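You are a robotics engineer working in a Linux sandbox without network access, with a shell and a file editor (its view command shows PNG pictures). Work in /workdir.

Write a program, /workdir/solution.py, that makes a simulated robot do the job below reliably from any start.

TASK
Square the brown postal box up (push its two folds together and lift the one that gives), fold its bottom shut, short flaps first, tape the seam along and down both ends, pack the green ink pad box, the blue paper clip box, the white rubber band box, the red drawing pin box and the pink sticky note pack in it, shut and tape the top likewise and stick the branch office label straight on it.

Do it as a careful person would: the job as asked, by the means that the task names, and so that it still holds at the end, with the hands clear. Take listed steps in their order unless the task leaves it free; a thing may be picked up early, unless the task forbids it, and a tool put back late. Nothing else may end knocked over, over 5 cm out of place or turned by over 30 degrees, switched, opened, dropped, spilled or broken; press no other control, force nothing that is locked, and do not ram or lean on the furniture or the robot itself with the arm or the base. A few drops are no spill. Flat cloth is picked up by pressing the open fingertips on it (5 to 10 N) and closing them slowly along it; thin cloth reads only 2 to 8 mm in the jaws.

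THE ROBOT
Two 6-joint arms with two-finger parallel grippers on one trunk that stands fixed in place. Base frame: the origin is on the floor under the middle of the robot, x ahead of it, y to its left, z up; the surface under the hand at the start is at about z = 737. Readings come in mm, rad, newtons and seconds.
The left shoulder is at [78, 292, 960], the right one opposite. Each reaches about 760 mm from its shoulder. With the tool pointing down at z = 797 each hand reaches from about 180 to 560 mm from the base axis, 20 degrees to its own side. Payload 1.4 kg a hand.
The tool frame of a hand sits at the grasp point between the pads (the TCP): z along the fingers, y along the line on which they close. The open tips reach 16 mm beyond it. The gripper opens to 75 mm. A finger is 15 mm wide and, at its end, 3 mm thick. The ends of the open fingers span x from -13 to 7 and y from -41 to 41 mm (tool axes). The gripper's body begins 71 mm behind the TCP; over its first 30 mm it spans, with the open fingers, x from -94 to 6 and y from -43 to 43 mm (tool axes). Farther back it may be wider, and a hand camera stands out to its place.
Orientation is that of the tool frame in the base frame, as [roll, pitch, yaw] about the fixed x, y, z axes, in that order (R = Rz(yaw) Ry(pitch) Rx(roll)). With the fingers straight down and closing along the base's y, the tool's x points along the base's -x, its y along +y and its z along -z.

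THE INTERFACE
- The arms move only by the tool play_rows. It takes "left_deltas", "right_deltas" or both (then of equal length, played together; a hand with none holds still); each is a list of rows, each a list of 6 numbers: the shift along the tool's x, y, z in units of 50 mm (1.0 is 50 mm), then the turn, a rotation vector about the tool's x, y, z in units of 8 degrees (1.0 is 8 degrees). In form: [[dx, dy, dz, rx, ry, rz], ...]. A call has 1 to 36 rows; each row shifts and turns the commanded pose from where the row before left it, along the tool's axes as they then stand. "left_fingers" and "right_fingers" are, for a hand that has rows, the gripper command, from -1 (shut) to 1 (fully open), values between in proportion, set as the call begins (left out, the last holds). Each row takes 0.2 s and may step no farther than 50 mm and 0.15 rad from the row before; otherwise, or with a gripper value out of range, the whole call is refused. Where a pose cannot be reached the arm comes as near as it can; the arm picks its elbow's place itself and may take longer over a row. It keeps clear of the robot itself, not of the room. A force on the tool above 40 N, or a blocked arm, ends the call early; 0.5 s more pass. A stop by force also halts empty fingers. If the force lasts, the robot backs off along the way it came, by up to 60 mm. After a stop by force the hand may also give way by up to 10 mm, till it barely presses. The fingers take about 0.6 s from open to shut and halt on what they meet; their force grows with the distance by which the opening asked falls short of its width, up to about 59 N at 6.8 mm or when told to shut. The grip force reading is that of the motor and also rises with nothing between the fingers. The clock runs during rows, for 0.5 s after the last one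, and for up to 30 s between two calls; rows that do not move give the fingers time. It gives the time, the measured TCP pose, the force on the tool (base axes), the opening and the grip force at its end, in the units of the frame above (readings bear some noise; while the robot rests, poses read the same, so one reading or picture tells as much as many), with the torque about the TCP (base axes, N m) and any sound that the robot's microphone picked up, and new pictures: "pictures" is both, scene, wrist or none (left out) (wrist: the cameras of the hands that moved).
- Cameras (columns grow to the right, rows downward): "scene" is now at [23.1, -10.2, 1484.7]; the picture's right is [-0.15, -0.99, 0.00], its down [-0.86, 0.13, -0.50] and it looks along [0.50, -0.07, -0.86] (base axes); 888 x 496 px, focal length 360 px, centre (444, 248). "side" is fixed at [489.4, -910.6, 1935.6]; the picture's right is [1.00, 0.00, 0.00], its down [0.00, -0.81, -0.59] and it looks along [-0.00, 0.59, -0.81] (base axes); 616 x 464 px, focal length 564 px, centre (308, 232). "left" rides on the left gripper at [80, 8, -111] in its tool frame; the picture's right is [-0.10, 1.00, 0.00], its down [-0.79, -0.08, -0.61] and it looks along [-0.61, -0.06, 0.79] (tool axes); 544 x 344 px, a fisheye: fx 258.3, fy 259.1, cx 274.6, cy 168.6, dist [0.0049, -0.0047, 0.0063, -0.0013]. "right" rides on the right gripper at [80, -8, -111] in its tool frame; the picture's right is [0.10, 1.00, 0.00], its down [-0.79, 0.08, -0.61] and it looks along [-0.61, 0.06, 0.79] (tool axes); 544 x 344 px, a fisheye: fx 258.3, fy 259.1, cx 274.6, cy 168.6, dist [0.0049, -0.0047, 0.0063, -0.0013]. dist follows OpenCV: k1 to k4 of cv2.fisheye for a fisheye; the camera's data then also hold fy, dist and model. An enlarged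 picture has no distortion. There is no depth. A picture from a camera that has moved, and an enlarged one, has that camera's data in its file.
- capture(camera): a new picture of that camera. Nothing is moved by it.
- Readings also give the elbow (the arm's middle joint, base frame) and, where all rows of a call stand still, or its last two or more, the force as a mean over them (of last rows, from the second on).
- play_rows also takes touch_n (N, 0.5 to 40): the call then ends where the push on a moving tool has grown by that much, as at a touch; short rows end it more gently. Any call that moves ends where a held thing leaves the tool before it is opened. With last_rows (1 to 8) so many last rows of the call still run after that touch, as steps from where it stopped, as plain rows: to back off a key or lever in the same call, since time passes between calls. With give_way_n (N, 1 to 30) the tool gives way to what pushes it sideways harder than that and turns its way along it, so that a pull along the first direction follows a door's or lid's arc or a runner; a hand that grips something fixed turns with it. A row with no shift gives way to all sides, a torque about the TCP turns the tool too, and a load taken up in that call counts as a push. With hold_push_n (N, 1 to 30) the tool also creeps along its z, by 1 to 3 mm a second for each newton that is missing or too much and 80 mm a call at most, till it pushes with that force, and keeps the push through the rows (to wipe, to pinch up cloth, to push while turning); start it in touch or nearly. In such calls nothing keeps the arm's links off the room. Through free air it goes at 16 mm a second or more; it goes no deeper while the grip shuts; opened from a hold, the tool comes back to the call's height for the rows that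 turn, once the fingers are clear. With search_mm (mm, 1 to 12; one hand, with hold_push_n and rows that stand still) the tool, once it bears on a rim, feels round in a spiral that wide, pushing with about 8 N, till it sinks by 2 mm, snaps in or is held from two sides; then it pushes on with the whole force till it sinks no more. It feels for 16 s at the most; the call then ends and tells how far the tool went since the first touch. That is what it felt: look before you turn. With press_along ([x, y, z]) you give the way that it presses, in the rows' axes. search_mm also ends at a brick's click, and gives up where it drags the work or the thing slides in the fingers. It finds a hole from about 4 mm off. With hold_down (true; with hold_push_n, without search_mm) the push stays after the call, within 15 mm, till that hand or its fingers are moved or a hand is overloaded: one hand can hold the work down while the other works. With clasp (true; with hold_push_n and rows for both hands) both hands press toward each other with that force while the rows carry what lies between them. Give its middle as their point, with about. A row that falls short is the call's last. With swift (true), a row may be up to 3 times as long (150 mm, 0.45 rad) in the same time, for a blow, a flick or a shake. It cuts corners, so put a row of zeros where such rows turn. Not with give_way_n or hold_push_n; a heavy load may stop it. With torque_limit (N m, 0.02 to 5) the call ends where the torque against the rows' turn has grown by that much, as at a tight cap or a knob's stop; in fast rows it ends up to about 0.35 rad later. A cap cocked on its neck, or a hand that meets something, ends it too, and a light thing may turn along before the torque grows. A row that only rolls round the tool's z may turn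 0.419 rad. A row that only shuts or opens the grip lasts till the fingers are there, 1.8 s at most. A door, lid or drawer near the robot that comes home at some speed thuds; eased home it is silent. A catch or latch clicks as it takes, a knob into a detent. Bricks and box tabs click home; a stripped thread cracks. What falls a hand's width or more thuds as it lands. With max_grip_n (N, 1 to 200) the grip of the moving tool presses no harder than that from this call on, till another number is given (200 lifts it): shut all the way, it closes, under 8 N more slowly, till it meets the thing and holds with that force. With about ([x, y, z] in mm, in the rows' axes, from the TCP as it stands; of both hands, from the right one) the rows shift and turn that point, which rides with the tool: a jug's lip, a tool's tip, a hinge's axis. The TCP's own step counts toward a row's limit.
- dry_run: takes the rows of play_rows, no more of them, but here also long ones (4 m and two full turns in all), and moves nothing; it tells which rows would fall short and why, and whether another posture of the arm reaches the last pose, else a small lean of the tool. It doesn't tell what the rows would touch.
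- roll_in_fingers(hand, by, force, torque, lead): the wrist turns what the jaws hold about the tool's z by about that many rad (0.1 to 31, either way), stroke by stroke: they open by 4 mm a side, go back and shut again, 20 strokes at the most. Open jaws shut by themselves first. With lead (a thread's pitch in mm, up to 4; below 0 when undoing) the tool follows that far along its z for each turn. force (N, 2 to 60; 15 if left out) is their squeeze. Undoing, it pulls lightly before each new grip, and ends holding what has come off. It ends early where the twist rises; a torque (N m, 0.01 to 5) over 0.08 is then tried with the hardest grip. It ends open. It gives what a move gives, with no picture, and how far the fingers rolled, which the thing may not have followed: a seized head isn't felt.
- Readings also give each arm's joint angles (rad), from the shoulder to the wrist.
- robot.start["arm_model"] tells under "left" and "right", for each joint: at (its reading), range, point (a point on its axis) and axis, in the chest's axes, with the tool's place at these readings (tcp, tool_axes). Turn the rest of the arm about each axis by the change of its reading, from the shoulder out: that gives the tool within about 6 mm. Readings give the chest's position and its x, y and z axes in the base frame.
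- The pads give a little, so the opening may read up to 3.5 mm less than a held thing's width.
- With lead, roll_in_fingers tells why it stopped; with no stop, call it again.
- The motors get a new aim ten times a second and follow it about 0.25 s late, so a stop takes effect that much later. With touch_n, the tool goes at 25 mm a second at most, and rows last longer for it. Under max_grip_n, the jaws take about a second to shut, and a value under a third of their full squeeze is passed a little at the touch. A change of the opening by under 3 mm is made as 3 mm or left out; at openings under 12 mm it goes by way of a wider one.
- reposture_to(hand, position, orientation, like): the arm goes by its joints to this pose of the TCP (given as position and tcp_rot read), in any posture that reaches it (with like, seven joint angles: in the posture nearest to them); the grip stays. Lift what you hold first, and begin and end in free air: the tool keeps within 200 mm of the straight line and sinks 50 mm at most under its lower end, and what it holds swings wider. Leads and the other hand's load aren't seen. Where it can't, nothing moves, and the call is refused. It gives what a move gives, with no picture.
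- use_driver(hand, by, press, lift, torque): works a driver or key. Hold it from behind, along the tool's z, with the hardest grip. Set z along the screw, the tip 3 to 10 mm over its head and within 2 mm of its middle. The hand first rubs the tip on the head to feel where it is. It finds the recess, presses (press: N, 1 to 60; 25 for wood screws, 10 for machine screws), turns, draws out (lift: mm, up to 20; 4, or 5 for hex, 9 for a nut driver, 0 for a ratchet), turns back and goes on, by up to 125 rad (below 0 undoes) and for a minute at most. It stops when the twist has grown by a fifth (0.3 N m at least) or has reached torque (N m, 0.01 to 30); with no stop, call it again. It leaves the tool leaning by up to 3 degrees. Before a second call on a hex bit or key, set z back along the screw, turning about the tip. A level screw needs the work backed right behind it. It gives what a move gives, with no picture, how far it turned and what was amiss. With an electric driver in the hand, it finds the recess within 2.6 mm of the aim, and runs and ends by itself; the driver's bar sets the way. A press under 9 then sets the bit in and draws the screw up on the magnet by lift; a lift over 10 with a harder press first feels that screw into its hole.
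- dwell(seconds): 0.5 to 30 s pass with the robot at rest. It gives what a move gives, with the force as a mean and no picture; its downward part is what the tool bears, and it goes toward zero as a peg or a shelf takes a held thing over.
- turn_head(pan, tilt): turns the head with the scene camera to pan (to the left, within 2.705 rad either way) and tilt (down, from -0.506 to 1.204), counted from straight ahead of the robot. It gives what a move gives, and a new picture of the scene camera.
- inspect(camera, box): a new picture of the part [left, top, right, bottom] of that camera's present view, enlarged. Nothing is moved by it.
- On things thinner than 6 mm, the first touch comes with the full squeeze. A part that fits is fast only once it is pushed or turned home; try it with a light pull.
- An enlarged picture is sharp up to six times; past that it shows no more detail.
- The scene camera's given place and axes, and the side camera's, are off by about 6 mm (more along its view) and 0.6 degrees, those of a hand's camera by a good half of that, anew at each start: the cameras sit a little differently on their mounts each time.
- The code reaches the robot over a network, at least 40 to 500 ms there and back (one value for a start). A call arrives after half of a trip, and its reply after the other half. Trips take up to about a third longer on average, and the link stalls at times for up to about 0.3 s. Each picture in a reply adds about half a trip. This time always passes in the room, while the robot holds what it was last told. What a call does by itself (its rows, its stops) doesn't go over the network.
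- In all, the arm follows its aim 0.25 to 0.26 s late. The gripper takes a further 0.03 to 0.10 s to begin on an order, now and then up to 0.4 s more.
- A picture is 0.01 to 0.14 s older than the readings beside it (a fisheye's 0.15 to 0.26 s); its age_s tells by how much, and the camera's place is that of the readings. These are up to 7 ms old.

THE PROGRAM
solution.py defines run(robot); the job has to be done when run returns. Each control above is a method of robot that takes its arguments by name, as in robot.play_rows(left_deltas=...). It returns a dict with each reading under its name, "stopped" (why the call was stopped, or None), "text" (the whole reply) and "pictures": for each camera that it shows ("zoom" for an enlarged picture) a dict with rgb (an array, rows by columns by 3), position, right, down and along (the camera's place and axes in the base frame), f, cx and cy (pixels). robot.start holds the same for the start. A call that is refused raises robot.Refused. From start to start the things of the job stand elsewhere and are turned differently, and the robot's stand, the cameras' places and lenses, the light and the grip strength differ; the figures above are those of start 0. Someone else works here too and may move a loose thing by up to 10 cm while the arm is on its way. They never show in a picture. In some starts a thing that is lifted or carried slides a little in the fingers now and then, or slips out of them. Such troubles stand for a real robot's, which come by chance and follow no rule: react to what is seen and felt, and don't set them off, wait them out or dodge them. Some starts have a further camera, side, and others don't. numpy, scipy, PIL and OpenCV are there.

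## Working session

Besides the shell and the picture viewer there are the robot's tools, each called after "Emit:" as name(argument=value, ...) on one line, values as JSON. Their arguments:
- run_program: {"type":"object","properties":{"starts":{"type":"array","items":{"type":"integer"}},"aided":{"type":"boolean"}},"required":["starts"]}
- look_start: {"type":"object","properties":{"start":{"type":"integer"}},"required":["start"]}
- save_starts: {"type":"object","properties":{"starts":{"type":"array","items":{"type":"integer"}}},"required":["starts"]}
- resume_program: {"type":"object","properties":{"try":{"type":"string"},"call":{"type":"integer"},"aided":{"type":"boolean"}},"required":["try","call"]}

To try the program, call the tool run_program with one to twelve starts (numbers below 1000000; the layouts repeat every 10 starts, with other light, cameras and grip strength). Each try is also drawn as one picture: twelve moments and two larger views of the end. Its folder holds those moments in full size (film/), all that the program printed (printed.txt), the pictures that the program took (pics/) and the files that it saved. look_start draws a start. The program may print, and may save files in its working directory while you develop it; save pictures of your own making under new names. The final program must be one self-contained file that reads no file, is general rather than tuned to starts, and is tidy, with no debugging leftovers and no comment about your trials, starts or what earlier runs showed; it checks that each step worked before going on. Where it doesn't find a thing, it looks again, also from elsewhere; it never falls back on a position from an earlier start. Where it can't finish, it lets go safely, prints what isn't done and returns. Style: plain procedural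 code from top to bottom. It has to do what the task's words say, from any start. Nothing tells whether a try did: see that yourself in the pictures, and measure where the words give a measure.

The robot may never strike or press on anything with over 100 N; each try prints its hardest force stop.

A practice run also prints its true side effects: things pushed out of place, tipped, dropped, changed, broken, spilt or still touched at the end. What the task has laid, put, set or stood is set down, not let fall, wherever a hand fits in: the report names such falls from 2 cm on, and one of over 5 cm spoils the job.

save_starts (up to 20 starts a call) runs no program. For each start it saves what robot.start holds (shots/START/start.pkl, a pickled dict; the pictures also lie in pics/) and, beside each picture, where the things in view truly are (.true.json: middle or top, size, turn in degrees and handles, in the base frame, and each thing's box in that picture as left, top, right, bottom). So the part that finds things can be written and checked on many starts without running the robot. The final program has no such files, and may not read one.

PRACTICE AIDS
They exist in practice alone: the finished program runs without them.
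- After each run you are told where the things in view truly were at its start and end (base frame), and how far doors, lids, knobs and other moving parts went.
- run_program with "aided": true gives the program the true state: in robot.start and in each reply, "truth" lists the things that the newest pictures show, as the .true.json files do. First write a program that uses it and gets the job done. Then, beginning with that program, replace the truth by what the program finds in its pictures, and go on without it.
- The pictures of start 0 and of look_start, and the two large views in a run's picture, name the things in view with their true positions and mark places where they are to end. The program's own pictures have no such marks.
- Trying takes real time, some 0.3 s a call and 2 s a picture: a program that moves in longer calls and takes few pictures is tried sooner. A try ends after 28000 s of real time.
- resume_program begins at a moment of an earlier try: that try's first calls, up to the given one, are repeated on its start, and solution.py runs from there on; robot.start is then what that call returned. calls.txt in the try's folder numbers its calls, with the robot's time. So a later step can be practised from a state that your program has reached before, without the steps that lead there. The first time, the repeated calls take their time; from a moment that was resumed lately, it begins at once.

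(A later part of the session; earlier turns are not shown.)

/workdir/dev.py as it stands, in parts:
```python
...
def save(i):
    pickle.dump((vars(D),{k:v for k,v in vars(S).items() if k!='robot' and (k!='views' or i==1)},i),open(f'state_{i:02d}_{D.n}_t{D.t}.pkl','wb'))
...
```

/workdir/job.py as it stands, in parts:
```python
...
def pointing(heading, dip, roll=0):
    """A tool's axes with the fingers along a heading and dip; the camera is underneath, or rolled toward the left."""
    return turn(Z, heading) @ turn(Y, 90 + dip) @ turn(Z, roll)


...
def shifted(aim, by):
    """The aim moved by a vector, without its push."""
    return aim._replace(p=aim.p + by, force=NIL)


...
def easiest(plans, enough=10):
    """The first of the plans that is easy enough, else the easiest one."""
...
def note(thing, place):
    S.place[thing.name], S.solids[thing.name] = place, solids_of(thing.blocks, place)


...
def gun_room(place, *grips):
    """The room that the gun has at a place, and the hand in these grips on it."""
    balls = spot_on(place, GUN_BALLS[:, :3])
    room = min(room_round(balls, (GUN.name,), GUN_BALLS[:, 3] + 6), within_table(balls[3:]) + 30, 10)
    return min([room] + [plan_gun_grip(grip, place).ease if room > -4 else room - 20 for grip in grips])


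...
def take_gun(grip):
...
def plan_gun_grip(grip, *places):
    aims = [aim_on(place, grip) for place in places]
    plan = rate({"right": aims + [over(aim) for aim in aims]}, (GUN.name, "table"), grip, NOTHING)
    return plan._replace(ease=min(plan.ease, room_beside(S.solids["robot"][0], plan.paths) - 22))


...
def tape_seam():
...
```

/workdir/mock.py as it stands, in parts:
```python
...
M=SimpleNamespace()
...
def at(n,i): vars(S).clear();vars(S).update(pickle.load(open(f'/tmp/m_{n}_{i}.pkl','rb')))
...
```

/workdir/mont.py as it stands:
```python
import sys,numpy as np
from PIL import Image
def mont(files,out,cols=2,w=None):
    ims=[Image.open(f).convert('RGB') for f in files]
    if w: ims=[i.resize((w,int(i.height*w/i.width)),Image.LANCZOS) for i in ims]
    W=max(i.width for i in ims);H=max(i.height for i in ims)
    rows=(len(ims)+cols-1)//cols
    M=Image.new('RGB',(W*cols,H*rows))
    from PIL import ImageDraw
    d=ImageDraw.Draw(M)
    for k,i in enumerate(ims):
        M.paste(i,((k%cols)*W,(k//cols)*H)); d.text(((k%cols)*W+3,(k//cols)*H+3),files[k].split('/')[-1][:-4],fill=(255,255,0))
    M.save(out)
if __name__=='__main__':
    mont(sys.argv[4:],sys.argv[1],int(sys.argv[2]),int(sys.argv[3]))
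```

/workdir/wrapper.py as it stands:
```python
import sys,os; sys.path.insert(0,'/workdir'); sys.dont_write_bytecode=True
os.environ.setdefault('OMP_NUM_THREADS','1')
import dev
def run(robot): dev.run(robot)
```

```bash
cd /workdir && R=runs/107_start103/pics; python3 mont.py v/a.png 4 400 $R/472_right.png $R/474_right.png $R/475_right.png $R/477_right.png $R/488_right.png $R/489_zoom.png $R/490_right.png $R/492_zoom.png $R/493_right.png $R/494_zoom.png $R/495_right.png $R/496_zoom.png; sed -n 405,432p runs/107_start103/calls.txt | tr '\n' ';'; cat src/55_things.py | sed -n 150,292p
```

```text
405 1132.0 s play_rows;406 1135.8 s play_rows;407 1138.2 s play_rows;408 1141.6 s play_rows;409 1144.0 s play_rows;410 1147.6 s play_rows;411 1152.5 s play_rows;412 1156.7 s play_rows;413 1159.0 s play_rows;414 1162.8 s play_rows;415 1171.0 s play_rows;416 1171.8 s play_rows;417 1174.7 s play_rows;418 1175.9 s play_rows;419 1177.3 s play_rows;420 1178.7 s play_rows;421 1185.8 s play_rows;422 1186.0 s inspect;423 1192.9 s play_rows;424 1197.1 s play_rows;425 1197.3 s inspect;426 1202.5 s play_rows;427 1203.3 s inspect;428 1205.5 s play_rows;429 1206.5 s play_rows;430 1207.9 s play_rows;431 1209.1 s play_rows;432 1213.5 s play_rows;    return [view for view in chosen if worth(view) >= 0.15 * worth(chosen[-1])]


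def find(thing, views, near, reach, rise=3):
    """The place of a thing within reach of a point on its ground, or None if the pictures do not show it."""
    cell = max(2, reach // 170)
    steps = np.arange(-reach - 170, reach + 170, cell)
    grid = near + steps[:, None, None] * Y + steps[:, None] * X
    raised = grid + np.mean([patch[0, 2] for patch in thing.patches]) * Z
    votes = seen = 0
    for view in views:
        shown = ~arm_mask(view)
        laid = sample(np.float32(np.dstack([likeness(view, thing.tint) * shown, shown])), project(view, raised))
        steepness = unit(view.p - raised)[..., 2] ** 2 * ~behind_box(view, raised)
        votes, seen = votes + laid[..., 0] * steepness, seen + laid[..., 1] * steepness
    votes = np.float32(votes / (seen + 0.05))
    best, guess = 0.25, None
    for yaw in range(-180, 180, 6) if thing is GUN else range(-90, 90, 6):
        inside = np.zeros((170 // cell * 2 + 1,) * 2, np.float32)
        for patch in thing.patches:
            cv2.fillConvexPoly(inside, np.int32((patch @ turn(Z, -yaw))[:, :2] / cell + len(inside) / 2), 1)
        around = cv2.dilate(inside, np.ones((12 // cell * 2 + 1,) * 2)) - inside
        match = cv2.filter2D(votes, -1, inside / inside.sum() - around / around.sum()) * (norm(grid - near) <= reach)
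        if match.max() > best:
            best, guess = match.max(), np.r_[grid.reshape(-1, 3)[match.argmax()], yaw]
    if guess is None:
        return None
    chosen = best_views(views, spot_on(guess, thing.patches[0].mean(0)), 5)
    place, _, quality = fit(chosen, lambda values: np.array([thing.faces]), guess, vec(5 + rise, 5 + rise, rise, 7), 300)
    if thing is LABEL:  # which end overhangs is told by how it lay before
        before = S.place.get(LABEL.name, np.zeros(4))[3]
        place[3] = before + wrap(place[3] - before, 180)
    print("   find", thing.name[:5], place, "m %.2f q %.2f" % (best, quality)) if rise < 10 or best < .45 or quality < .25 else None  # DEV
    return place if quality > 0.12 else None


def look_at(points, reach, attempt=0, swings=None):
    """Pictures of a point for each hand in points, swung outward round it by one of its swings; further attempts give others."""
    aims = {hand: [S.arm[hand].aim if S.arm[hand].load else resting(hand)] for hand in HANDS if hand not in points}

    def plan(hand, dip, swing, roll, back):
        heading = azimuth(points[hand] - SHOULDER[hand]) + (0, 25, -25)[attempt % 3] + SIDE[hand] * swing
        return rate({**aims, hand: [looking_at(points[hand], reach + back + 40 * attempt, heading, dip, heading + 180 + SIDE[hand] * roll)]})
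    for hand in points:
        choices = by_preference((66, 58, 50, 42, 34, 26), (swings or {}).get(hand, (0, -15, 15, -30, 30)), (0, -30, 30), (0, 40, 80))
        aims = feasible(easiest((plan(hand, *choice) for choice in choices), enough=15)).paths
    return look_from({hand: aims[hand][0] for hand in points})


def look_for(thing, hand):
    """Find a thing anew near where it was last seen, from several sides if need be."""
    last = S.place[thing.name]
    for attempt in range(3):
        views = look_at({hand: last[:3] + 40 * Z}, 290, attempt) + [close_up("scene", last[:3], 240)]
        place = find(thing, views, last[:3], 130 + 60 * attempt)
        if place is not None and norm(place - last) > 20:  # it may have left the board, so its height is taken anew
            views += look_at({hand: place[:3] + 40 * Z}, 250, 1 + attempt % 2)
            place = find(thing, views, np.r_[place[:2], S.table + BOARD_HEIGHT / 2 * (thing in GOODS)], 30, rise=6)
        if place is not None:
            return note(thing, place)
    raise Failed(f"the {thing.name} was not found")


def fit_box(views, leeway, reach=110, spin=30, others=()):
    """Fit the postal box to the pictures, as it is noted or in one of the other stances; leeway is that of its angles."""
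    fits = [(fit(views, carton(box.lying, box.lower_flaps, shut(box)), np.r_[S.box.place[:2], S.table, S.box.place[3], box.angles],
                 np.r_[reach, reach, 3, spin, leeway], int(reach * spin * 2)), box) for box in (S.box, *others)]
    (values, _, quality), box = max(fits, key=lambda pair: pair[0].support)
    print("   box", values[[0, 1, 3, 4, 5, 6, 7, 8]].round().astype(int), "moved", (values[:4] - S.box.place)[[0, 1, 3]].round().astype(int), "q %.2f" % quality, "OTHER" * (box is not S.box), end=" ")  # DEV
    if quality > 0.13:
        note_box(place=vec(*values[:2], S.table, values[3]), angles=values[4:], lying=box.lying, lower_flaps=box.lower_flaps)
    return quality > 0.13


def look_at_box(leeway=RIGID, hands=HANDS, others=()):
    """Find the postal box anew, from several sides if need be, unless it has only just been seen."""
    if S.box_seen is S.reply:
        return
    for attempt in range(3):
        middle = S.solids["box"][0].centre
        views = look_at({hand: middle for hand in hands}, 380, attempt)
        if fit_box(views + [close_up("scene", middle, 240)], leeway, 110 + 30 * attempt, 30 + 20 * attempt, others):
            S.box_seen = S.reply
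            return
    raise Failed("the postal box was not found as it should stand")


def card_solid(points):
    """The leaning instruction card, from the spots that stand high over the table."""
    points = points[(points[:, 2] > S.table + 90) & (points[:, 0] > 450)]
    if len(points) < 20:
        return S.solids["card"]
    trios = np.random.default_rng(0).choice(points, (300, 3))
    normals = unit(np.cross(trios[:, 1] - trios[:, 0], trios[:, 2] - trios[:, 0]) + 1e-6)
    on_plane = abs(dot(points - trios[:, :1], normals[:, None])) < 6
    points = points[on_plane[on_plane.sum(1).argmax()]]
    R = axes(np.linalg.svd(points - points.mean(0))[2][2], Z)
    low, high = (points @ R).min(0) - vec(130, 30, 3), (points @ R).max(0) + vec(30, 30, 3)
    face = Solid(R @ (low + high) / 2, R, (high - low) / 2)
    back = R[:, 2] * np.sign(R[0, 2])
    return [face._replace(centre=face.centre + 60 * back, half=face.half + 60 * Z)]


def survey():
    """Look round with both hands, calibrate, and find everything on the table."""
    views = []
    for angles in SURVEY:
        poses = {hand: posture(hand, vec(*angles)) for hand in HANDS}
        views += look_from({hand: Aim(pose.p, pose.R, at=NIL) for hand, pose in poses.items()})
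        if angles[1] < 0:  # with the arms drawn back, the scene camera sees most
            views += [close_up("scene", WORK_AREA + side * Y, 300) for side in (-250, 250)]
    S.views = views  # DEV
    take_stock(views, calibrate(views))


def take_stock(views, points):
    """Find the table, the things of the job and what stands round them in the survey's pictures."""
    low = points[abs(points[:, 2] - WORK_AREA[2] - 10) < 60, 2]
    ground = np.r_[WORK_AREA[:2], np.percentile(low, 7) - BOARD_HEIGHT]
    for thing in (GREEN_BOX, BLUE_BOX, PINK_PACK, RED_BOX, WHITE_BOX, GUN, LABEL):
        known = [S.place[good.name][:3] for good in GOODS if good.name in S.place]
        near, reach = (np.mean(known, 0), 220) if known and thing in GOODS else (ground + BOARD_HEIGHT * Z * (thing in GOODS), 680)
        place = find(thing, views, near, reach, rise=12)
        if place is None:
            raise Failed(f"the {thing.name} was not found")
        note(thing, place)
    S.table = np.median([S.place[good.name][2] - BOARD_HEIGHT for good in GOODS] + 2 * [S.place[GUN.name][2], S.place[LABEL.name][2]])
    S.solids["card"] = card_solid(points)
    goods = np.array([S.place[good.name] for good in GOODS])
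    board = np.r_[goods[:, :2].mean(0), S.table, np.median(goods[:, 3])]
    S.solids["wall"] = solids_of([(0, 410, 2000, 400, -500, 1000)], board)  # the room may end not far beyond the goods
    S.box = SimpleNamespace(place=vec(*(0.6 * board + 0.4 * S.place[GUN.name])[:3], 0), lying=True, lower_flaps=0, angles=2 * WALLS)
    if not fit_box(best_views(views, S.box.place[:3] - 75 * Y, 5), RIGID, 200, 45):
        raise Failed("the flat postal box was not found")
    note_homes()


def note_homes():
    S.home, S.gun_home = np.r_[spot_on(S.box.place, -75 * Y), S.box.place[3]], None
    # What lies on the table shows how far it reaches at least.
    feet = [spot_on(S.box.place, carton(True, 0)(S.box.angles[None]).reshape(-1, 3))]
    feet += [spot_on(S.place[thing.name], np.vstack(thing.faces)) for thing in GOODS + (GUN, LABEL)]
    S.table_top = cv2.convexHull(np.float32(np.vstack(feet)[:, :2]))
```

View /workdir/v/a.png

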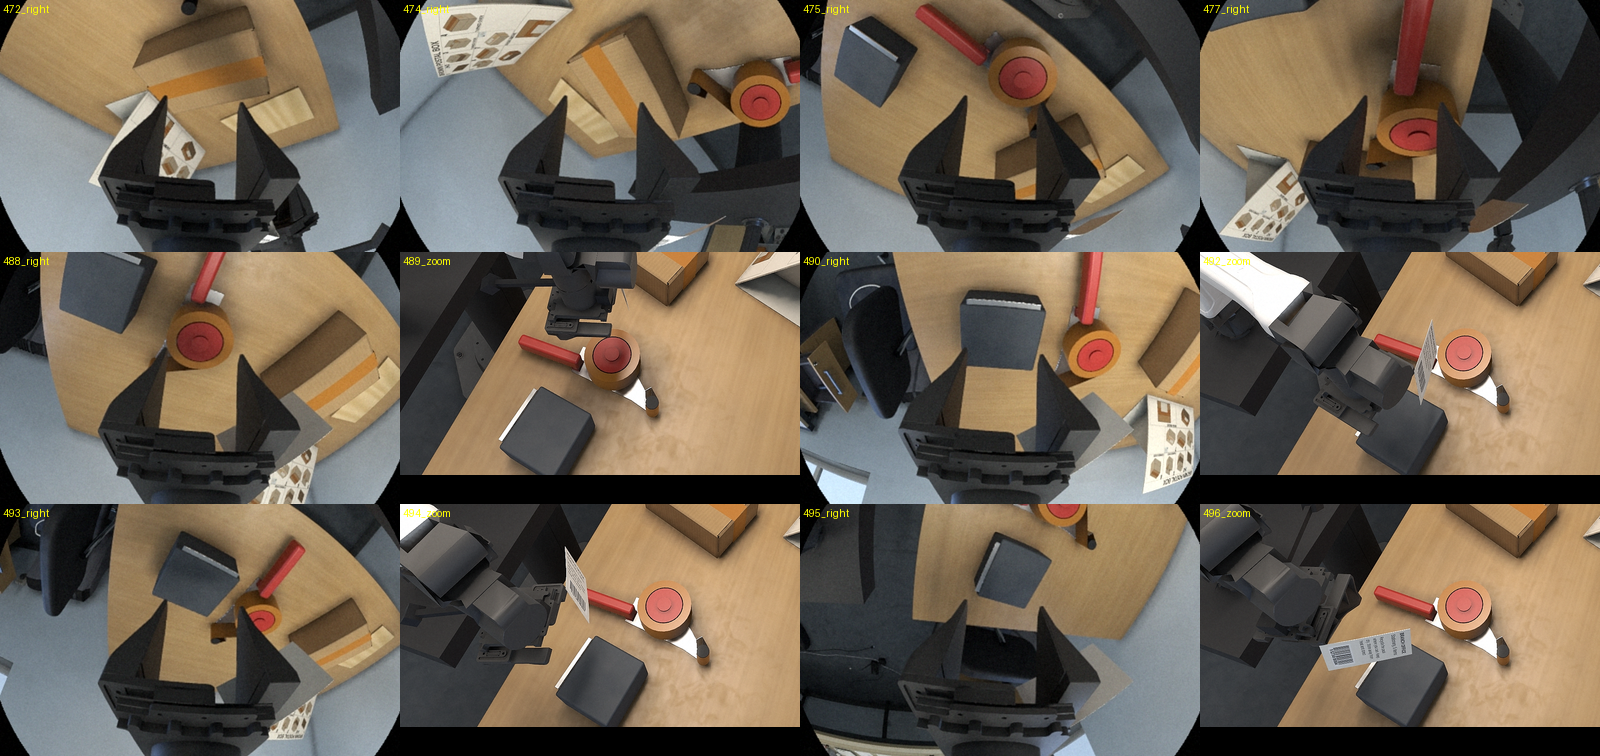

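```bash
cd /workdir && cat src/70_tape.py; grep -n "LABEL = \|LABEL_HEIGHT\|^GUN = " -A3 src/55_things.py | head -30; grep -n "def note(" -A8 src/55_things.py; grep -n "def solids_of" -A5 src/55_things.py
```

```text
# ---------------------------------------------------------------- taping

ROLLER = vec(141.5, -50.5, 29)
GUN_BALLS = np.array([(x, -17.7, 29, 20) for x in (-140, -110, -80, -45)] + [(122, -38, 29, 28)]
                     + [(36.5 + x, 8.5 + y, 29, 30) for x in (-20, 20) for y in (-20, 20)])
# The gun lies with its handle toward the robot and can only be taken with the camera over the handle.
# The wrist reaches round both ends of the box only with the camera toward the roller, so the gun is turned first.
WORKING_GRIP = Aim(vec(-52, -17.7, 26), pointing(0, 88, 180), NIL, NIL, 60)
PLAIN_GRIPS = [WORKING_GRIP._replace(R=pointing(0, dip)) for dip in (75, 90, 60, 105)]
GUN_RIMS = np.array([face for centre, radius in ((HUB, 54), (ROLLER, 12)) for z in (5, 53) for face in ring(vec(*centre[:2], z), radius)]
                    + [np.array([(20, -43, 5), (141, -62, 5), (141, -62, 53), (20, -43, 53)])])


def gun_load(grip):
    return Load(GUN, grip, 4.3, (vec(8, -5, 29) - grip.p) @ grip.R, np.c_[(GUN_BALLS[:, :3] - grip.p) @ grip.R, GUN_BALLS[:, 3]])


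def rolling(along, height, lean, force=NIL):
    """The gun's roller over the seam, from the middle of the box's top; the handle leans forward."""
    gun = axes(-X, -cos(lean) * Z - sin(lean) * Y)
    return Aim(vec(0, along, height), gun @ WORKING_GRIP.R, force, (ROLLER - WORKING_GRIP.p) @ WORKING_GRIP.R, 0)


ON_END, ON_TOP, TAB = 6.5 * Y, Y - 7 * Z, 57
# The stroke in two halves of three legs each; the soft wrist gets round the corners only without pressing.
FIRST_HALF = [[rolling(-140, 15, 8), rolling(-140, -TAB, 0), rolling(-126, -TAB, 0), rolling(-125.5, -TAB, 0, ON_END), rolling(-125.5, -4, 5, ON_END)],
              [rolling(-126, -2, 5), rolling(-124, 16, 8), rolling(-114, 24, 10), rolling(-98, 20, 10), rolling(-96, 12, 10), rolling(-94, 12, 10, ON_TOP)],
              [rolling(10, 12, 5, ON_TOP)]]
SECOND_HALF = [[rolling(10, 12, 5, ON_TOP), rolling(100, 12, 30, ON_TOP * Z)],
               [rolling(103, 16, 40), rolling(124, 12, 52), rolling(129, -10, 55), rolling(125.5, -12, 55, -ON_END), rolling(125.5, -TAB, 55, -ON_END)],
               [rolling(130, -TAB, 30, -ON_END), rolling(135, -TAB, 30), rolling(180, 25 - TAB, 25)]]


def plan_taping(box):
    """The gun's stroke; the left hand first holds both flaps shut, then steadies the box from beside the seam."""
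    top = box.place + vec(0, 0, middle(box) + 47.3, 0)

    def plan(stroke, rise, holds):
        alone = rate(paths_on(top, {"right": stroke}), ("box", GUN.name), load=gun_load(WORKING_GRIP))
        if alone.ease < -4:
            return alone
        ways = ({"left": [hold] * len(stroke) + [over(hold, rise)] * 2, "right": stroke + stroke[::len(stroke) - 1]} for hold in holds)
        return easiest(rate(paths_on(top, way), ("box", GUN.name), load=gun_load(WORKING_GRIP)) for way in ways)

    first = plan(sum(FIRST_HALF, []), 70, (Aim(vec(0, 78, 4), pointing(heading, dip), -21 * Z, TIP, 75)
                                           for heading, dip in by_preference((-95, -110, -80), (45, 35, 55))))
    second = plan(sum(SECOND_HALF, []), 40, (Aim(vec(60, along, 4), pointing(heading, dip), -18 * Z, TIP, 0)
                                             for along, heading, dip in by_preference((20, -20), (-150, -130, -170, -115), (35, 45, 25))))
    return Plan(min(first.ease, second.ease), {}, (starts(first.paths), starts(second.paths)))


def gun_room(place, *grips):
    """The room that the gun has at a place, and the hand in these grips on it."""
    balls = spot_on(place, GUN_BALLS[:, :3])
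    room = min(room_round(balls, (GUN.name,), GUN_BALLS[:, 3] + 6), within_table(balls[3:]) + 30, 10)
    return min([room] + [plan_gun_grip(grip, place).ease if room > -4 else room - 20 for grip in grips])


def gun_rest():
    """A place near its own at which the gun lies turned for the working grip, out of the box's way."""
    home, grip = S.gun_home, S.arm["right"].load.grip

    def plan(x, y, spin):
        place = home + vec(0, 0, 0, spin)
        place[:3] += spot_on(home, grip.p + vec(x, y, 0)) - spot_on(place, grip.p)
        apart = norm(spot_on(place, GUN_BALLS[:, :3]) - S.home[:3]).min()
        return Plan(gun_room(place, grip, WORKING_GRIP) + apart / 40 - 5, {}, place)
    choices = itertools.product(range(-100, 161, 20), range(-140, 41, 20), range(0, 141, 10))
    return feasible(easiest(itertools.starmap(plan, choices), np.inf)).choice


def free_place(near):
    """A place for the gun in the hand, as near to this one as the other things now allow."""
    places = [near + vec(x, y, 0, spin) for x, y, spin in by_preference(*[(0, 12, -12, 26, -26)] * 2, (0, 10, -10, 20, -20))]
    return easiest((Plan(gun_room(place, S.arm["right"].load.grip), {}, place) for place in places), enough=-3).choice


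def check_feeder():
    """The label's feeder stands next to the gun; see whether it has been moved."""
    last = S.place[LABEL.name]
    place = find(LABEL, [S.view["right"], close_up("scene", last[:3], 240)], last[:3], 130)
    if place is not None:
        note(LABEL, place)


def reach_for(thing, hand, grip, back):
    """Take a hand to where its way to a grip on a thing begins, and see that the thing has stayed where it was."""
    planned = S.place[thing.name]
    for _ in range(2):
        look_for(thing, hand)
        expected = S.place[thing.name]
        if norm(expected - planned) > 20:
            raise Failed(f"the {thing.name} has been moved")
        if joints_for(hand, [aim_on(expected, grip)])[1][0] < -6:
            raise Failed(f"the {thing.name} lies out of this grip's reach")
        views = look_from({hand: aim_on(expected, shifted(grip, back))})
        place, _, quality = fit(views, lambda _: np.array([thing.faces]), expected, vec(20, 20, 3, 10), 600)
        print("   stays", place - expected, "q %.2f" % quality)  # DEV
        if quality > 0.22 and norm(place - expected) < 7:
            break
    return aim_on(expected, grip)


def take_gun(grip):
    aim = reach_for(GUN, "right", grip, 70 * Z)
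    check_feeder()
    if S.gun_home is None:
        S.gun_home = S.place[GUN.name]
    move({"right": [over(aim, 30), aim]}, mm=15)
    settle("right")
    fingers("right", 0, max_grip_n=200)
    print("   gun gap", gap("right"))  # DEV
    if not 16 < gap("right") < 27:
        move({"right": [aim, over(aim)]})
        raise Failed("the fingers missed the tape gun's handle")
    S.arm["right"].load = gun_load(grip)
    del S.solids[GUN.name]


def set_down(hand, place):
    """Lower what a hand holds on to a place just below, and leave it there."""
    thing, grip = S.arm[hand].load[:2]
    aim = opened(aim_on(place, grip), 0)
    move({hand: [over(aim, 12), aim]}, mm=8)
    S.arm[hand].load = None
    note(thing, place)
    move({hand: [aim, opened(aim, grip.gap)]}, rest=2)
    move({hand: [over(S.arm[hand].aim)]})


def put_back(hand):
    thing, grip = S.arm[hand].load[:2]
    place = free_place(S.place[GUN.name]) if thing is GUN else S.place[thing.name]
    travel({hand: over(opened(aim_on(place, grip), 0), 70)}, pace=0.7)
    set_down(hand, place)


def plan_gun_grip(grip, *places):
    aims = [aim_on(place, grip) for place in places]
    plan = rate({"right": aims + [over(aim) for aim in aims]}, (GUN.name, "table"), grip, NOTHING)
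    return plan._replace(ease=min(plan.ease, room_beside(S.solids["robot"][0], plan.paths) - 22))


def turn_gun(place):
    """Lift the gun a little, or over what is in the way, and lay it down at a place near by."""
    start, grip = S.place[GUN.name], S.arm["right"].load.grip
    lift = 15 if min(gun_room(start + (place - start) * share, grip) for share in (0.25, 0.5, 0.75)) > -4 else 95
    move({"right": [over(S.arm["right"].aim, lift)]}, mm=8)
    move({"right": [over(opened(aim_on(place, grip), 0), lift)]}, mm=12, deg=5)
    set_down("right", place)


def put_gun_home():
    take_gun(easiest(plan_gun_grip(grip, S.place[GUN.name], S.gun_home) for grip in PLAIN_GRIPS + [WORKING_GRIP]).choice)
    turn_gun(free_place(S.gun_home))
    look_for(GUN, "right")
    miss = S.place[GUN.name] - S.gun_home
    if norm(miss[:2]) > 45 or abs(wrap(miss[3])) > 26:
        raise Failed("the tape gun is not back in its place")


TAPE_TINT = vec(0.17, -0.3, 0)


def bare_stretches():
    """Look along the seam and down both ends; returns how many of these three stretches are seen to lack tape."""
    top = S.box.place + vec(0, 0, middle(S.box) + 47.3, 0)
    views = look_at({hand: spot_on(top, -80 * SIDE[hand] * Y) for hand in HANDS}, 330, swings={"right": (65, 50, 30, 0)})
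    stretches = [(Z, np.arange(-100, 101, 10)[:, None] * Y)] + [(end, 114 * end - np.arange(8, 30, 3)[:, None] * Z) for end in (Y, -Y)]
    bare = 0
    for normal, line in stretches:
        shares = []
        for view in views:
            points = spot_on(top, line[:, None] + vec(0, -45, 45)[:, None] * X)
            pixels = project(view, points)
            facing = unit(view.p - points[:, 0]) @ turn(Z, top[3]) @ normal
            seen = (sample(np.float32(~arm_mask(view)), pixels) > 0.9).all(1) & (facing > 0.25)
            colour = sample(tints(view), pixels) @ TAPE_TINT / dot(TAPE_TINT, TAPE_TINT)
            if seen.mean() > 0.5:
                shares.append((colour[:, 0] - colour[:, 1:].mean(1) > 0.4)[seen].mean())
                print("   tape", normal.astype(int), "%.1f %.1f" % (shares[-1], np.median(colour[:, 0] - colour[:, 1:].mean(1))), end="")  # DEV
        bare += max(shares, default=1) < 0.8
    return bare


def seat_in_jaws(views, faces, leeway):
    """Fit what the right hand holds, given in the tool's frame. The last four values tell how it has slid and pivoted."""
    tool = feel("right", NIL)

    def held(seats):
        return tool.p + (faces @ turn(Y, -seats[:, 3:])[:, None] + seats[:, None, None, :3]) @ tool.R.T
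    return fit(views, held, np.zeros(8), np.r_[np.zeros(4), leeway], 1500)


def reseated(aim, seat, most=20):
    """The aim that takes a held thing to the same place although it has slid and pivoted; the hand turns by most at the most."""
    return aim._replace(R=aim.R @ turn(Y, -np.clip(seat[3], -most, most)), at=turn(Y, seat[3]) @ aim.at + seat[:3])


def line_up():
    """The gun pivots a little in the jaws and the box sways under the left hand; see both, and bend the stroke to them."""
    expected = S.box.place + vec(0, 0, middle(S.box) - 47.3, 0)
    views = [close_up("scene", spot_on(expected, vec(0, -70, 130)), 170)]
    place = fit(views, carton(False, 90), np.r_[expected, 90 * (WALLS + FLAPS)], np.r_[12, 12, 1, 4, RIGID], 600).values[:4]
    values, _, quality = seat_in_jaws(views, (GUN_RIMS - WORKING_GRIP.p) @ WORKING_GRIP.R, vec(10, 5, 5, 15))
    print("   line up", (place - expected), values[4:], "q %.2f" % quality)  # DEV
    top, seat = place + vec(0, 0, 2 * 47.3, 0), values[4:] * (quality > 0.15)
    return [[[aim_on(top, reseated(aim, seat, 6)) for aim in leg] for leg in half] for half in (FIRST_HALF, SECOND_HALF)]


def roll_along(leg, hold):
    """Lead the roller through these aims against the left hand's hold; returns what was heard."""
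    S.heard = ""
    move({"right": leg, "left": resisting(hold, leg, 0.55)}, mm=7, deg=4)
    print("   leg", ((feel("right").p - leg[-1].p) @ turn(Z, S.box.place[3])).round(), S.heard.replace("rip", "r").replace(", ", ""), end="")  # DEV
    if astray("right") > 24:
        raise Failed("the tape gun's roller has left its way")
    return S.heard


def lay_strip(first, second):
    """Roll one strip up the right end, along the seam and down the left end. Tells whether it was heard to stick all the way."""
    hold, brace = first["left"], second["left"]
    travel({"right": first["right"], "left": over(hold, 70)}, pace=0.7)
    midway = level(S.box.place[3]) * 38 * (sin(S.box.angles[1]) - sin(S.box.angles[2]))  # between the flaps' edges
    move({"left": [shifted(hold, midway + rise * Z) for rise in (60, 0 if shut(S.box) else 30)] + [hold]}, mm=8)
    first_half, second_half = line_up()
    trace("held")  # DEV
    sounds = [roll_along(leg, hold) for leg in first_half]
    trace("half")  # DEV
    move({"left": [over(hold, 0), over(hold, 40)]})
    travel({"left": over(brace, 30)}, rest=0)
    move({"left": [over(brace, 0), brace]}, mm=10)
    sounds += [roll_along(leg, brace) for leg in second_half]
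    trace("taped")  # DEV
    move({"left": [over(brace, 0), over(brace, 40)]})
    first_end, *seam, second_end, _ = sounds
    return first_end.endswith("rip") and "snap" not in "".join(seam) and second_end.startswith("rip")


def tape_seam():
    if plan_gun_grip(WORKING_GRIP, S.place[GUN.name]).ease < -2:
        take_gun(easiest(plan_gun_grip(grip, S.place[GUN.name]) for grip in PLAIN_GRIPS).choice)
        turn_gun(gun_rest())
    look_at_box(vec(0, 8, 8, 0, 0))
    bring_box(azimuth(S.home) + 55, plan_taping, enough=-1)
    halves, before = feasible(plan_taping(S.box)).choice, moved(S.box, S.box.place)
    take_gun(WORKING_GRIP)
    move({"right": [over(S.arm["right"].aim, 90)]}, mm=15)
    whole = lay_strip(*halves)
    note_box(angles=90 * (WALLS + FLAPS))
    travel({"left": resting("left")})
    put_back("right")
    look_at_box(vec(0, 6, 6, 0, 0), others=[before])
    if not whole or not shut(S.box) or bare_stretches():
        raise Failed("the tape does not hold the seam from end to end")
    note_box(angles=90 * (WALLS + FLAPS))
39:GUN = Thing("tape gun", RED, [circle(HUB, 36), block(*HANDLE)[0]], block(*HANDLE) + ring(HUB, 36) + ring(HUB, 54),
40-            [HANDLE, *[(36.5, 8.5, *size, 0, 56) for size in ((106, 50), (86, 86), (50, 106))], (115, -35, 76, 54, 0, 56)])
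41:LABEL_HEIGHT, FEEDER = 75, (26, 0, 118, 120, 0, 74)
42:LABEL_FACES = block(0, 0, 114, 76, LABEL_HEIGHT, LABEL_HEIGHT)
43:LABEL = Thing("branch office label", WHITE, LABEL_FACES, LABEL_FACES, [FEEDER, (0, 0, 114, 76, 70, 76)])
44-
45-
46-RIGID, WALLS, FLAPS = np.zeros(5), vec(1, 0, 0, 0, 0), vec(0, 1, 1, 1, 1)
94:def note(thing, place):
95-    S.place[thing.name], S.solids[thing.name] = place, solids_of(thing.blocks, place)
96-
97-
98-def extent(box):
99-    """The least and the greatest corner of the postal box, in its own frame."""
100-    corners = carton(box.lying, box.lower_flaps)(box.angles[None]).reshape(-1, 3)
101-    return corners.min(0), corners.max(0)
102-
89:def solids_of(blocks, place):
90-    return [Solid(spot_on(place, vec(x, y, (bottom + top) / 2)), turn(Z, place[3]), vec(length, width, top - bottom) / 2)
91-            for x, y, length, width, bottom, top in blocks]
92-
93-
94-def note(thing, place):
```

```bash
cd /workdir && sed -n '/^def reach_for/,/^def [a-z_]*(/p;/^def put_back/,/^def [a-z_]*(/p' src/*.py | head -5; grep -n "^def " src/62_carry.py src/75_pack.py | tr '\n' ' '; grep -n "stopped\|47" runs/107_start100/calls.txt | grep -v "play_rows$\|inspect$" | head; tail -75 runs/107_start100/calls.txt | tr '\n' ';' | sed 's/ s play_rows//g'; ls runs/107_start100/pics | grep png | tail -60 | tr '\n' ' '
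```

```text
def reach_for(thing, hand, grip, back):
    """Take a hand to where its way to a grip on a thing begins, and see that the thing has stayed where it was."""
    planned = S.place[thing.name]
    for _ in range(2):
        look_for(thing, hand)
src/62_carry.py:3:def middle(box): src/62_carry.py:8:def limp(box): src/62_carry.py:13:def moved(box, place, tip=0): src/62_carry.py:22:def within_table(points): src/62_carry.py:30:def box_room(box, poses): src/62_carry.py:38:def sweep(box, place, tip): src/62_carry.py:48:def plan_raising(box, place): src/62_carry.py:65:def wall_tools(hand, grips, swinging): src/62_carry.py:79:def corner_tools(hand, spin): src/62_carry.py:95:def plan_clasp(stations, room, tools, spin, width, force=7, opening=0): src/62_carry.py:116:def plan_dragging(box, place): src/62_carry.py:127:def plan_sliding(box, place): src/62_carry.py:144:def plan_overturning(box, place): src/62_carry.py:155:def best_place(near, sway, *eases, tries=500): src/62_carry.py:175:def place_for(yaw, uses, tip=0): src/62_carry.py:184:def plan_standing(box): src/62_carry.py:188:def next_stage(goal): src/62_carry.py:199:def bring_box(yaw, *uses, enough=5): src/62_carry.py:213:def carry(place, tip=0): src/62_carry.py:229:def carry_clasped(paths): src/62_carry.py:241:def carry_pinched(paths): src/75_pack.py:8:def size_of(good): src/75_pack.py:13:def packing_order(): src/75_pack.py:24:def plan_packing(box, good, slot): src/75_pack.py:39:def plan_all_packing(box): src/75_pack.py:43:def holds(good): src/75_pack.py:48:def put_in(good, slot): src/75_pack.py:78:def packed(good): src/75_pack.py:91:def pack_next(): 444 1377.0;445 1378.2 s inspect;446 1381.2;447 1382.5;448 1383.7;449 1384.9;450 1386.1;451 1387.1 s reposture_to;452 1388.4;453 1390.8;454 1398.6;455 1399.2 s inspect;456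 1409.0;457 1410.3 s inspect;458 1413.3;459 1414.5;460 1415.7;461 1416.9;462 1418.1;463 1419.1 s reposture_to;464 1420.5;465 1422.9;466 1430.5;467 1431.2 s inspect;468 1440.3;469 1441.5 s inspect;470 1444.5;471 1445.7;472 1447.0;473 1448.3;474 1449.9;475 1451.3;476 1457.5;477 1459.2;478 1460.6;479 1462.2;480 1463.9;481 1466.5;482 1467.2 s inspect;483 1471.9;484 1472.5 s inspect;485 1477.7;486 1478.4 s inspect;487 1485.0;488 1485.6 s inspect;489 1491.0;490 1494.3;491 1495.5;492 1496.8;493 1498.0;494 1500.1;495 1504.7;496 1510.6;497 1510.9 s inspect;498 1515.7;499 1521.5;500 1525.5;501 1528.0;502 1529.4;503 1532.2;504 1534.1;505 1539.0;506 1539.6 s inspect;507 1545.9;508 1554.0;509 1562.0;510 1570.0;511 1578.0;512 1586.0;513 1593.7;514 1598.0;515 1598.5 s inspect;516 1602.5;517 1603.8;518 1607.7;451_right.png 452_zoom.png 453_left.png 453_right.png 454_zoom.png 460_left.png 460_right.png 461_zoom.png 462_left.png 462_right.png 463_zoom.png 464_left.png 464_right.png 465_zoom.png 475_zoom.png 494_left.png 494_right.png 495_zoom.png 496_left.png 496_right.png 497_left.png 497_right.png 498_zoom.png 499_left.png 499_right.png 500_zoom.png 509_left.png 509_right.png 510_zoom.png 511_left.png 511_right.png 513_zoom.png 522_left.png 522_right.png 523_zoom.png 524_left.png 524_right.png 525_zoom.png 537_left.png 537_right.png 538_zoom.png 539_left.png 539_right.png 540_zoom.png 541_left.png 541_right.png 542_zoom.png 543_left.png 543_right.png 545_zoom.png 546_left.png 546_right.png 554_zoom.png 555_left.png 562_left.png 562_right.png 563_zoom.png 572_left.png 572_right.png 573_zoom.png 
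```

```bash
cd /workdir && R=runs/107_start100/pics; Q=runs/107_start103; ls $Q/film; ls $Q/pics | grep png | tail -82 | head -14 | tr '\n' ' '; python3 mont.py v/a.png 3 520 $R/497_right.png $R/498_zoom.png $R/499_right.png $R/500_zoom.png $R/513_zoom.png $R/525_zoom.png $Q/pics/442_zoom.png $Q/pics/441_right.png $Q/pics/476_zoom.png
```

```text
00_0s.png
01_49s.png
02_97s.png
03_152s.png
04_227s.png
05_317s.png
06_412s.png
07_582s.png
08_804s.png
09_1046s.png
10_1163s.png
11_1312s.png
429_zoom.png 430_left.png 430_right.png 431_zoom.png 437_left.png 437_right.png 438_zoom.png 439_left.png 439_right.png 440_zoom.png 441_left.png 441_right.png 442_zoom.png 453_zoom.png 
```

View /workdir/v/a.png

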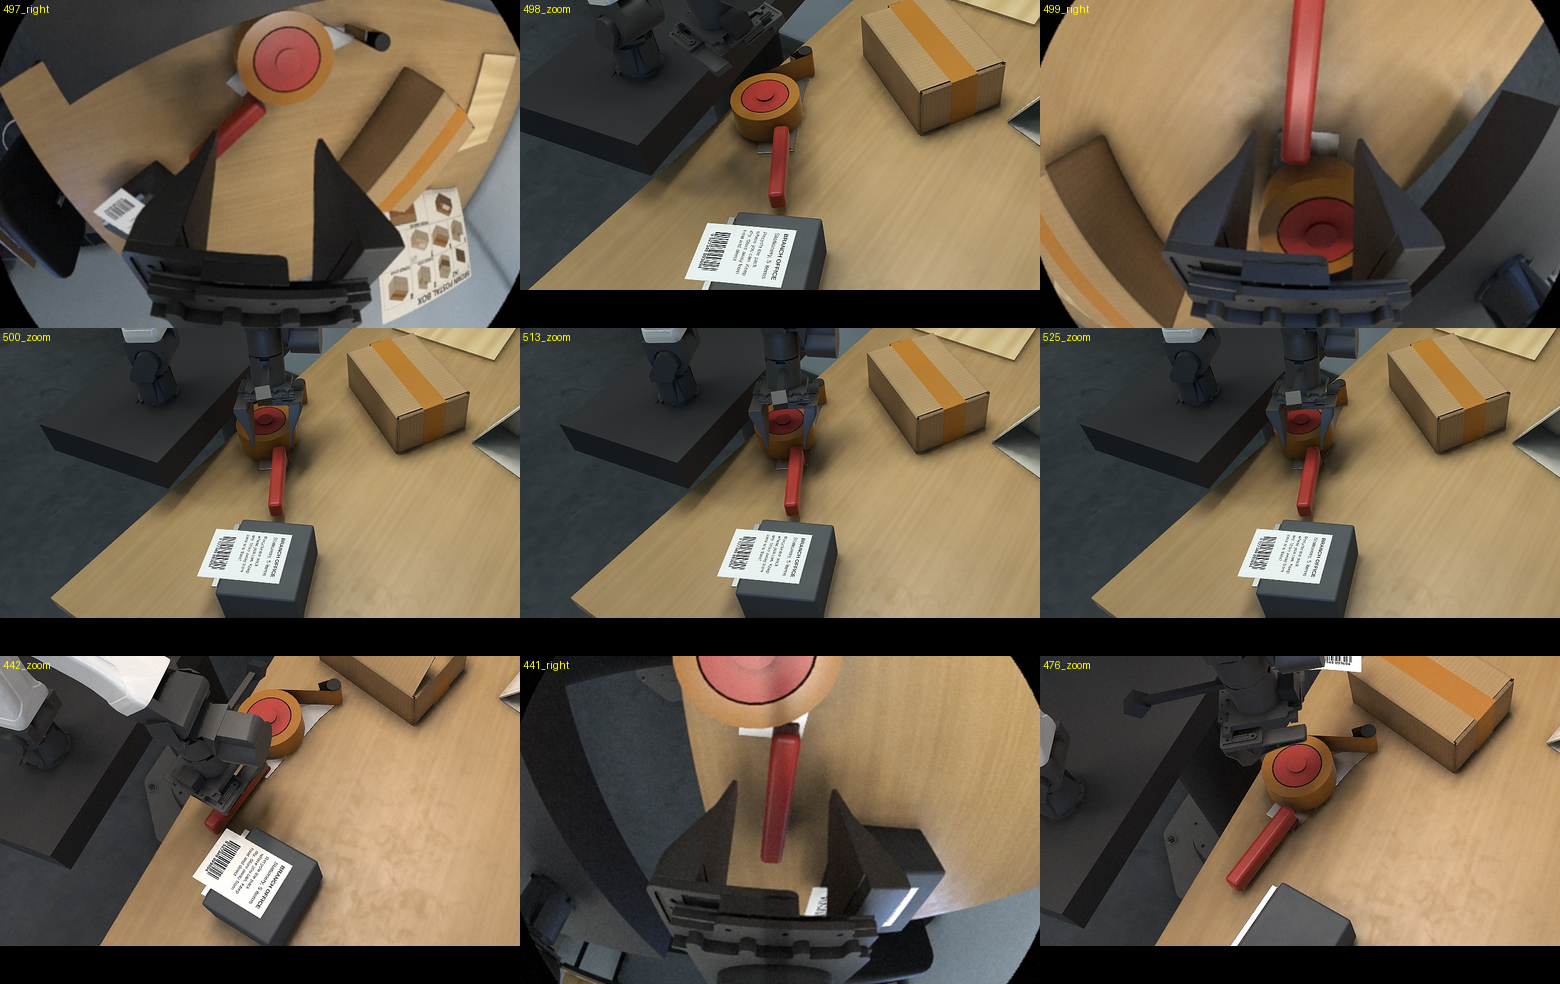

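```bash
cd /workdir && cat > solution.py <<'EOF'
from PIL import Image
def show(r): print(r['stopped'],[r['right_'+k] for k in('position','force','moment','finger_gap','joint angles')])
def run(robot):
    show(robot.start)
    for i in range(2): show(robot.play_rows(right_deltas=[[0]*6]*2))
    Image.fromarray(robot.capture(camera='right')['pictures']['right']['rgb']).save('r.png')
    Image.fromarray(robot.inspect(camera='scene',box=[480,220,680,360])['pictures']['zoom']['rgb']).save('s.png')
    try: Image.fromarray(robot.capture(camera='side')['pictures']['side']['rgb']).save('d.png')
    except Exception as e: print(e)
    for i in range(3): show(robot.play_rows(right_deltas=[[0,0,-.1,0,0,0]]*2))
EOF
```

```text
(no output)
```

Emit:
resume_program(try="107_start100", call=449)

```text
start 100: the program ran to its end; ended at 1393 s after 8 calls; force stops 0; side effects: post gun is still touched; picture: runs/108_start100/film.png
truly, at the start (base frame, mm): brown postal box middle [428.0, 14.0, 742.0], turned -99.0 degrees; green ink pad box middle [494.0, 313.0, 759.0], turned -99.0 degrees; brown postal box inside top [389.0, 20.0, 818.0], turned -99.0 degrees; blue paper clip box middle [385.0, 330.0, 761.0], turned -99.0 degrees; white rubber band box middle [547.0, 213.0, 763.0], turned -99.0 degrees; red drawing pin box middle [367.0, 242.0, 762.0], turned -99.0 degrees; pink sticky note pack middle [454.0, 228.0, 764.0], turned -99.0 degrees; branch office label middle [359.0, -502.0, 815.0], turned -75.0 degrees; goods board middle [465.0, 272.0, 744.0], turned -99.0 degrees; brown postal box back bottom flap middle [322.0, -121.0, 751.0], turned to 0.0 degrees (shut 90.0, open 0.0); brown postal box right bottom flap middle [321.0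, -157.0, 744.0], turned to -0.0 degrees (shut 90.0, open 0.0); brown postal box left bottom flap middle [355.0, 61.0, 748.0], turned to 0.0 degrees (shut 90.0, open 0.0); brown postal box front bottom flap middle [345.0, 27.0, 742.0], turned to 0.0 degrees (shut 90.0, open 0.0); brown postal box back wall middle [405.0, -134.0, 751.0], turned to 178.0 degrees (shut 90.0, open 0.0); brown postal box left wall middle [434.0, 49.0, 748.0], turned to 2.0 degrees (shut 90.0, open 0.0); brown postal box left top flap middle [513.0, 36.0, 748.0], turned to 0.0 degrees (shut 90.0, open 0.0)
truly, at the end (base frame, mm): brown postal box middle [491.0, 5.0, 787.0], turned -42.0 degrees; green ink pad box middle [498.0, -76.0, 788.0], turned -132.0 degrees; brown postal box inside top [440.0, -51.0, 748.0], turned -42.0 degrees; blue paper clip box middle [419.0, -76.0, 758.0], turned -132.0 degrees; white rubber band box middle [510.0, -74.0, 762.0], turned -133.0 degrees; red drawing pin box middle [453.0, -24.0, 759.0], turned -133.0 degrees; pink sticky note pack middle [468.0, -124.0, 763.0], turned -130.0 degrees; branch office label middle [359.0, -502.0, 815.0], turned -75.0 degrees; red tape gun middle [245.0, -255.0, 769.0], turned 113.0 degrees; label feeder middle [384.0, -496.0, 777.0], turned -75.0 degrees; brown postal box back wall middle [389.0, -109.0, 787.0], turned to 90.5 degrees (shut 90.0, open 0.0); brown postal box back bottom flap middle [414.0, -81.0, 742.0], turned to 90.0 degrees (shut 90.0, open 0.0); brown postal box back top flap middle [414.0, -81.0, 833.0], turned to 90.3 degrees (shut 90.0, open 0.0); brown postal box right bottom flap middle [494.0, -102.0, 745.0], turned to 89.7 degrees (shut 90.0, open 0.0); brown postal box right top flap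 middle [494.0, -102.0, 829.0], turned to 90.0 degrees (shut 90.0, open 0.0); brown postal box right wall middle [522.0, -127.0, 787.0], turned to 89.5 degrees (shut 90.0, open 0.0)
truly, parts that move: brown postal box back bottom flap turns from 90 (shut) to 0 (open) degrees: 0 at the start, -12.8 to 90.3 on the way, 90 at the end; brown postal box right bottom flap turns from 90 (shut) to 0 (open) degrees: -0 at the start, -0 to 115.4 on the way, 89.7 at the end; brown postal box left bottom flap turns from 90 (shut) to 0 (open) degrees: 0 at the start, 0 to 110.2 on the way, 89.7 at the end; brown postal box front bottom flap turns from 90 (shut) to 0 (open) degrees: 0 at the start, -1.1 to 90.3 on the way, 90 at the end; brown postal box back wall turns from 90 (shut) to 0 (open) degrees: 178 at the start, 45 to 178 on the way, 90.5 at the end; brown postal box left wall turns from 90 (shut) to 0 (open) degrees: 2 at the start, 2 to 135 on the way, 89.5 at the end; brown postal box left top flap turns from 90 (shut) to 0 (open) degrees: 0 at the start, 0 to 109.6 on the way, 90 at the end; brown postal box back top flap turns from 90 (shut) to 0 (open) degrees: 0 at the start, -3.6 to 90.3 on the way, 90.3 at the end
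None [[281.2, -326.3, 780.9], [0.2, 2.7, 36.1], [1.74, 1.56, 0.04], 60.3, [0.37, 0.295, 0.0, 2.592, 0.372, 1.965, -1.677]]
None [[281.2, -326.4, 780.9], [-0.5, 3.2, 37.3], [1.8, 1.59, 0.03], 60.3, [0.37, 0.295, 0.0, 2.592, 0.372, 1.967, -1.677]]
None [[281.2, -326.4, 780.9], [0.3, 2.6, 36.3], [1.84, 1.57, 0.09], 60.3, [0.37, 0.295, 0.0, 2.592, 0.37, 1.967, -1.677]]
None [[284.4, -324.7, 783.1], [3.7, -0.7, 19.9], [0.81, 1.06, 0.13], 60.0, [0.372, 0.281, 0.0, 2.594, 0.363, 1.967, -1.676]]
None [[281.2, -321.6, 782.7], [2.2, -2.4, 5.9], [0.26, 0.33, 0.13], 59.7, [0.375, 0.269, 0.0, 2.597, 0.368, 1.941, -1.644]]
None [[272.2, -312.4, 781.2], [1.3, -0.6, 0.1], [0.07, 0.08, 0.03], 59.7, [0.386, 0.244, 0.0, 2.597, 0.407, 1.873, -1.613]]
```

```bash
cd /workdir && cp wrapper.py solution.py && ./ed <<'EOF'
sub('70','PLAIN_GRIPS = [WORKING_GRIP._replace(R=pointing(0, dip)) for dip in (75, 90, 60, 105)]','''# The steeper a plain grip is, the farther back it has to be for the fingers' broad backs to clear the roll.
PLAIN_GRIPS = [shifted(WORKING_GRIP, -back * X)._replace(R=pointing(0, dip)) for dip, back in ((75, 7), (60, 0), (90, 25))]''')
sub('70','for grip in PLAIN_GRIPS + [WORKING_GRIP]).choice)','for grip in PLAIN_GRIPS + [WORKING_GRIP]), enough=2).choice)')
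sub('70','take_gun(easiest(plan_gun_grip(grip, S.place[GUN.name], S.gun_home)','take_gun(easiest((plan_gun_grip(grip, S.place[GUN.name], S.gun_home)')
sub('55','[FEEDER, (0, 0, 114, 76, 70, 76)])','[FEEDER, STICKY_END])')
sub('55','LABEL_HEIGHT, FEEDER = 75, (26, 0, 118, 120, 0, 74)','''LABEL_HEIGHT, FEEDER = 75, (26, 0, 118, 120, 0, 76)
STICKY_END = (-52, 0, 60, 126, 50, 92)  # with a wide berth, since it clings to whatever grazes it''')
EOF
cat > t.py <<'EOF'
from mock import *
for n in map(int,sys.argv[1:]):
    at(n,8);M.rows=M.calls=0;M.r={};M.touch=[GUN.name];M.nobox=True;M.was={h:75 for h in HANDS};job.note(LABEL,S.place[LABEL.name])
    try:
        with contextlib.redirect_stdout(io.StringIO()) as o: job.tape_seam()
        p=S.place[GUN.name];print(n,p.round(),(p-S.gun_home).round(),[job.plan_gun_grip(g,p,S.gun_home).ease for g in PLAIN_GRIPS],job.plan_gun_grip(WORKING_GRIP,p).ease,'home',round(gun_room(S.gun_home)),{k:int(v) for k,v in M.r.items() if v<3})
    except Failed as e: print(n,e)
EOF
(python3 t.py 0 1 2 3 4 & python3 t.py 5 6 7 8 9; wait) | sed 's/np.float64//g;s/\(\.[0-9]\)[0-9]*/\1/g'
```

```text
0 [ 277. -253.  736.  111.] [-80.  74.   0. 120.] [(-36.3), (-49.9), (-20.7)] 38rq3+@0 home 10 {'r:robot': 1}
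1 [ 440. -221.  744.   73.] [-137.  -50.    0.   60.] [19r:bra@0, 18r:bra@0, 6rreach@3] 14rq6+@1 home 10 {}
2 [ 425. -196.  748.   74.] [-112.  -67.    0.   60.] [16r:bra@0, 12r:bra@0, 15r:bra@0] 10r:bra@0 home 5 {}
3 [ 529. -173.  750.   87.] [65. 38.  0. 90.] [12rreach@2, 16rreach@2, 8rreach@2] 14rreach@1 home -12 {'r:card': -1, 'rreach': -2}
4 [ 546. -212.  730.   75.] [ -57. -102.    0.   60.] [1r:bra@0, 10r:bra@0, -12rreach@3] 14rq6+@1 home 1 {'rreach': -1}
5 [ 347. -277.  732.   57.] [-89. -52.   0.  50.] [16r:bra@0, 13r:bra@0, 15r:bra@0] 11rq6+@1 home 10 {}
6 [ 343. -386.  742.   42.] [-104.  -50.    0.   40.] [27r:bra@0, 34rq3+@1, 26r:bra@0] 17rq6+@1 home 10 {}
7 [ 255. -280.  730.  101.] [-114.   47.    0.  110.] [(-24.3), (-37.9), (-12.4)] 30rq3+@0 home 10 {}
8 [ 283. -281.  734.  110.] [-99.  78.   0. 120.] [(-11.1), (-24.7), (1.2)] 10r:bra@0 home -12 {}
9 [ 339. -425.  739.   35.] [-109.  -37.    0.   40.] [19r:bra@0, 21r:bra@0, 19r:bra@0] 16rq6+@1 home 10 {}
```

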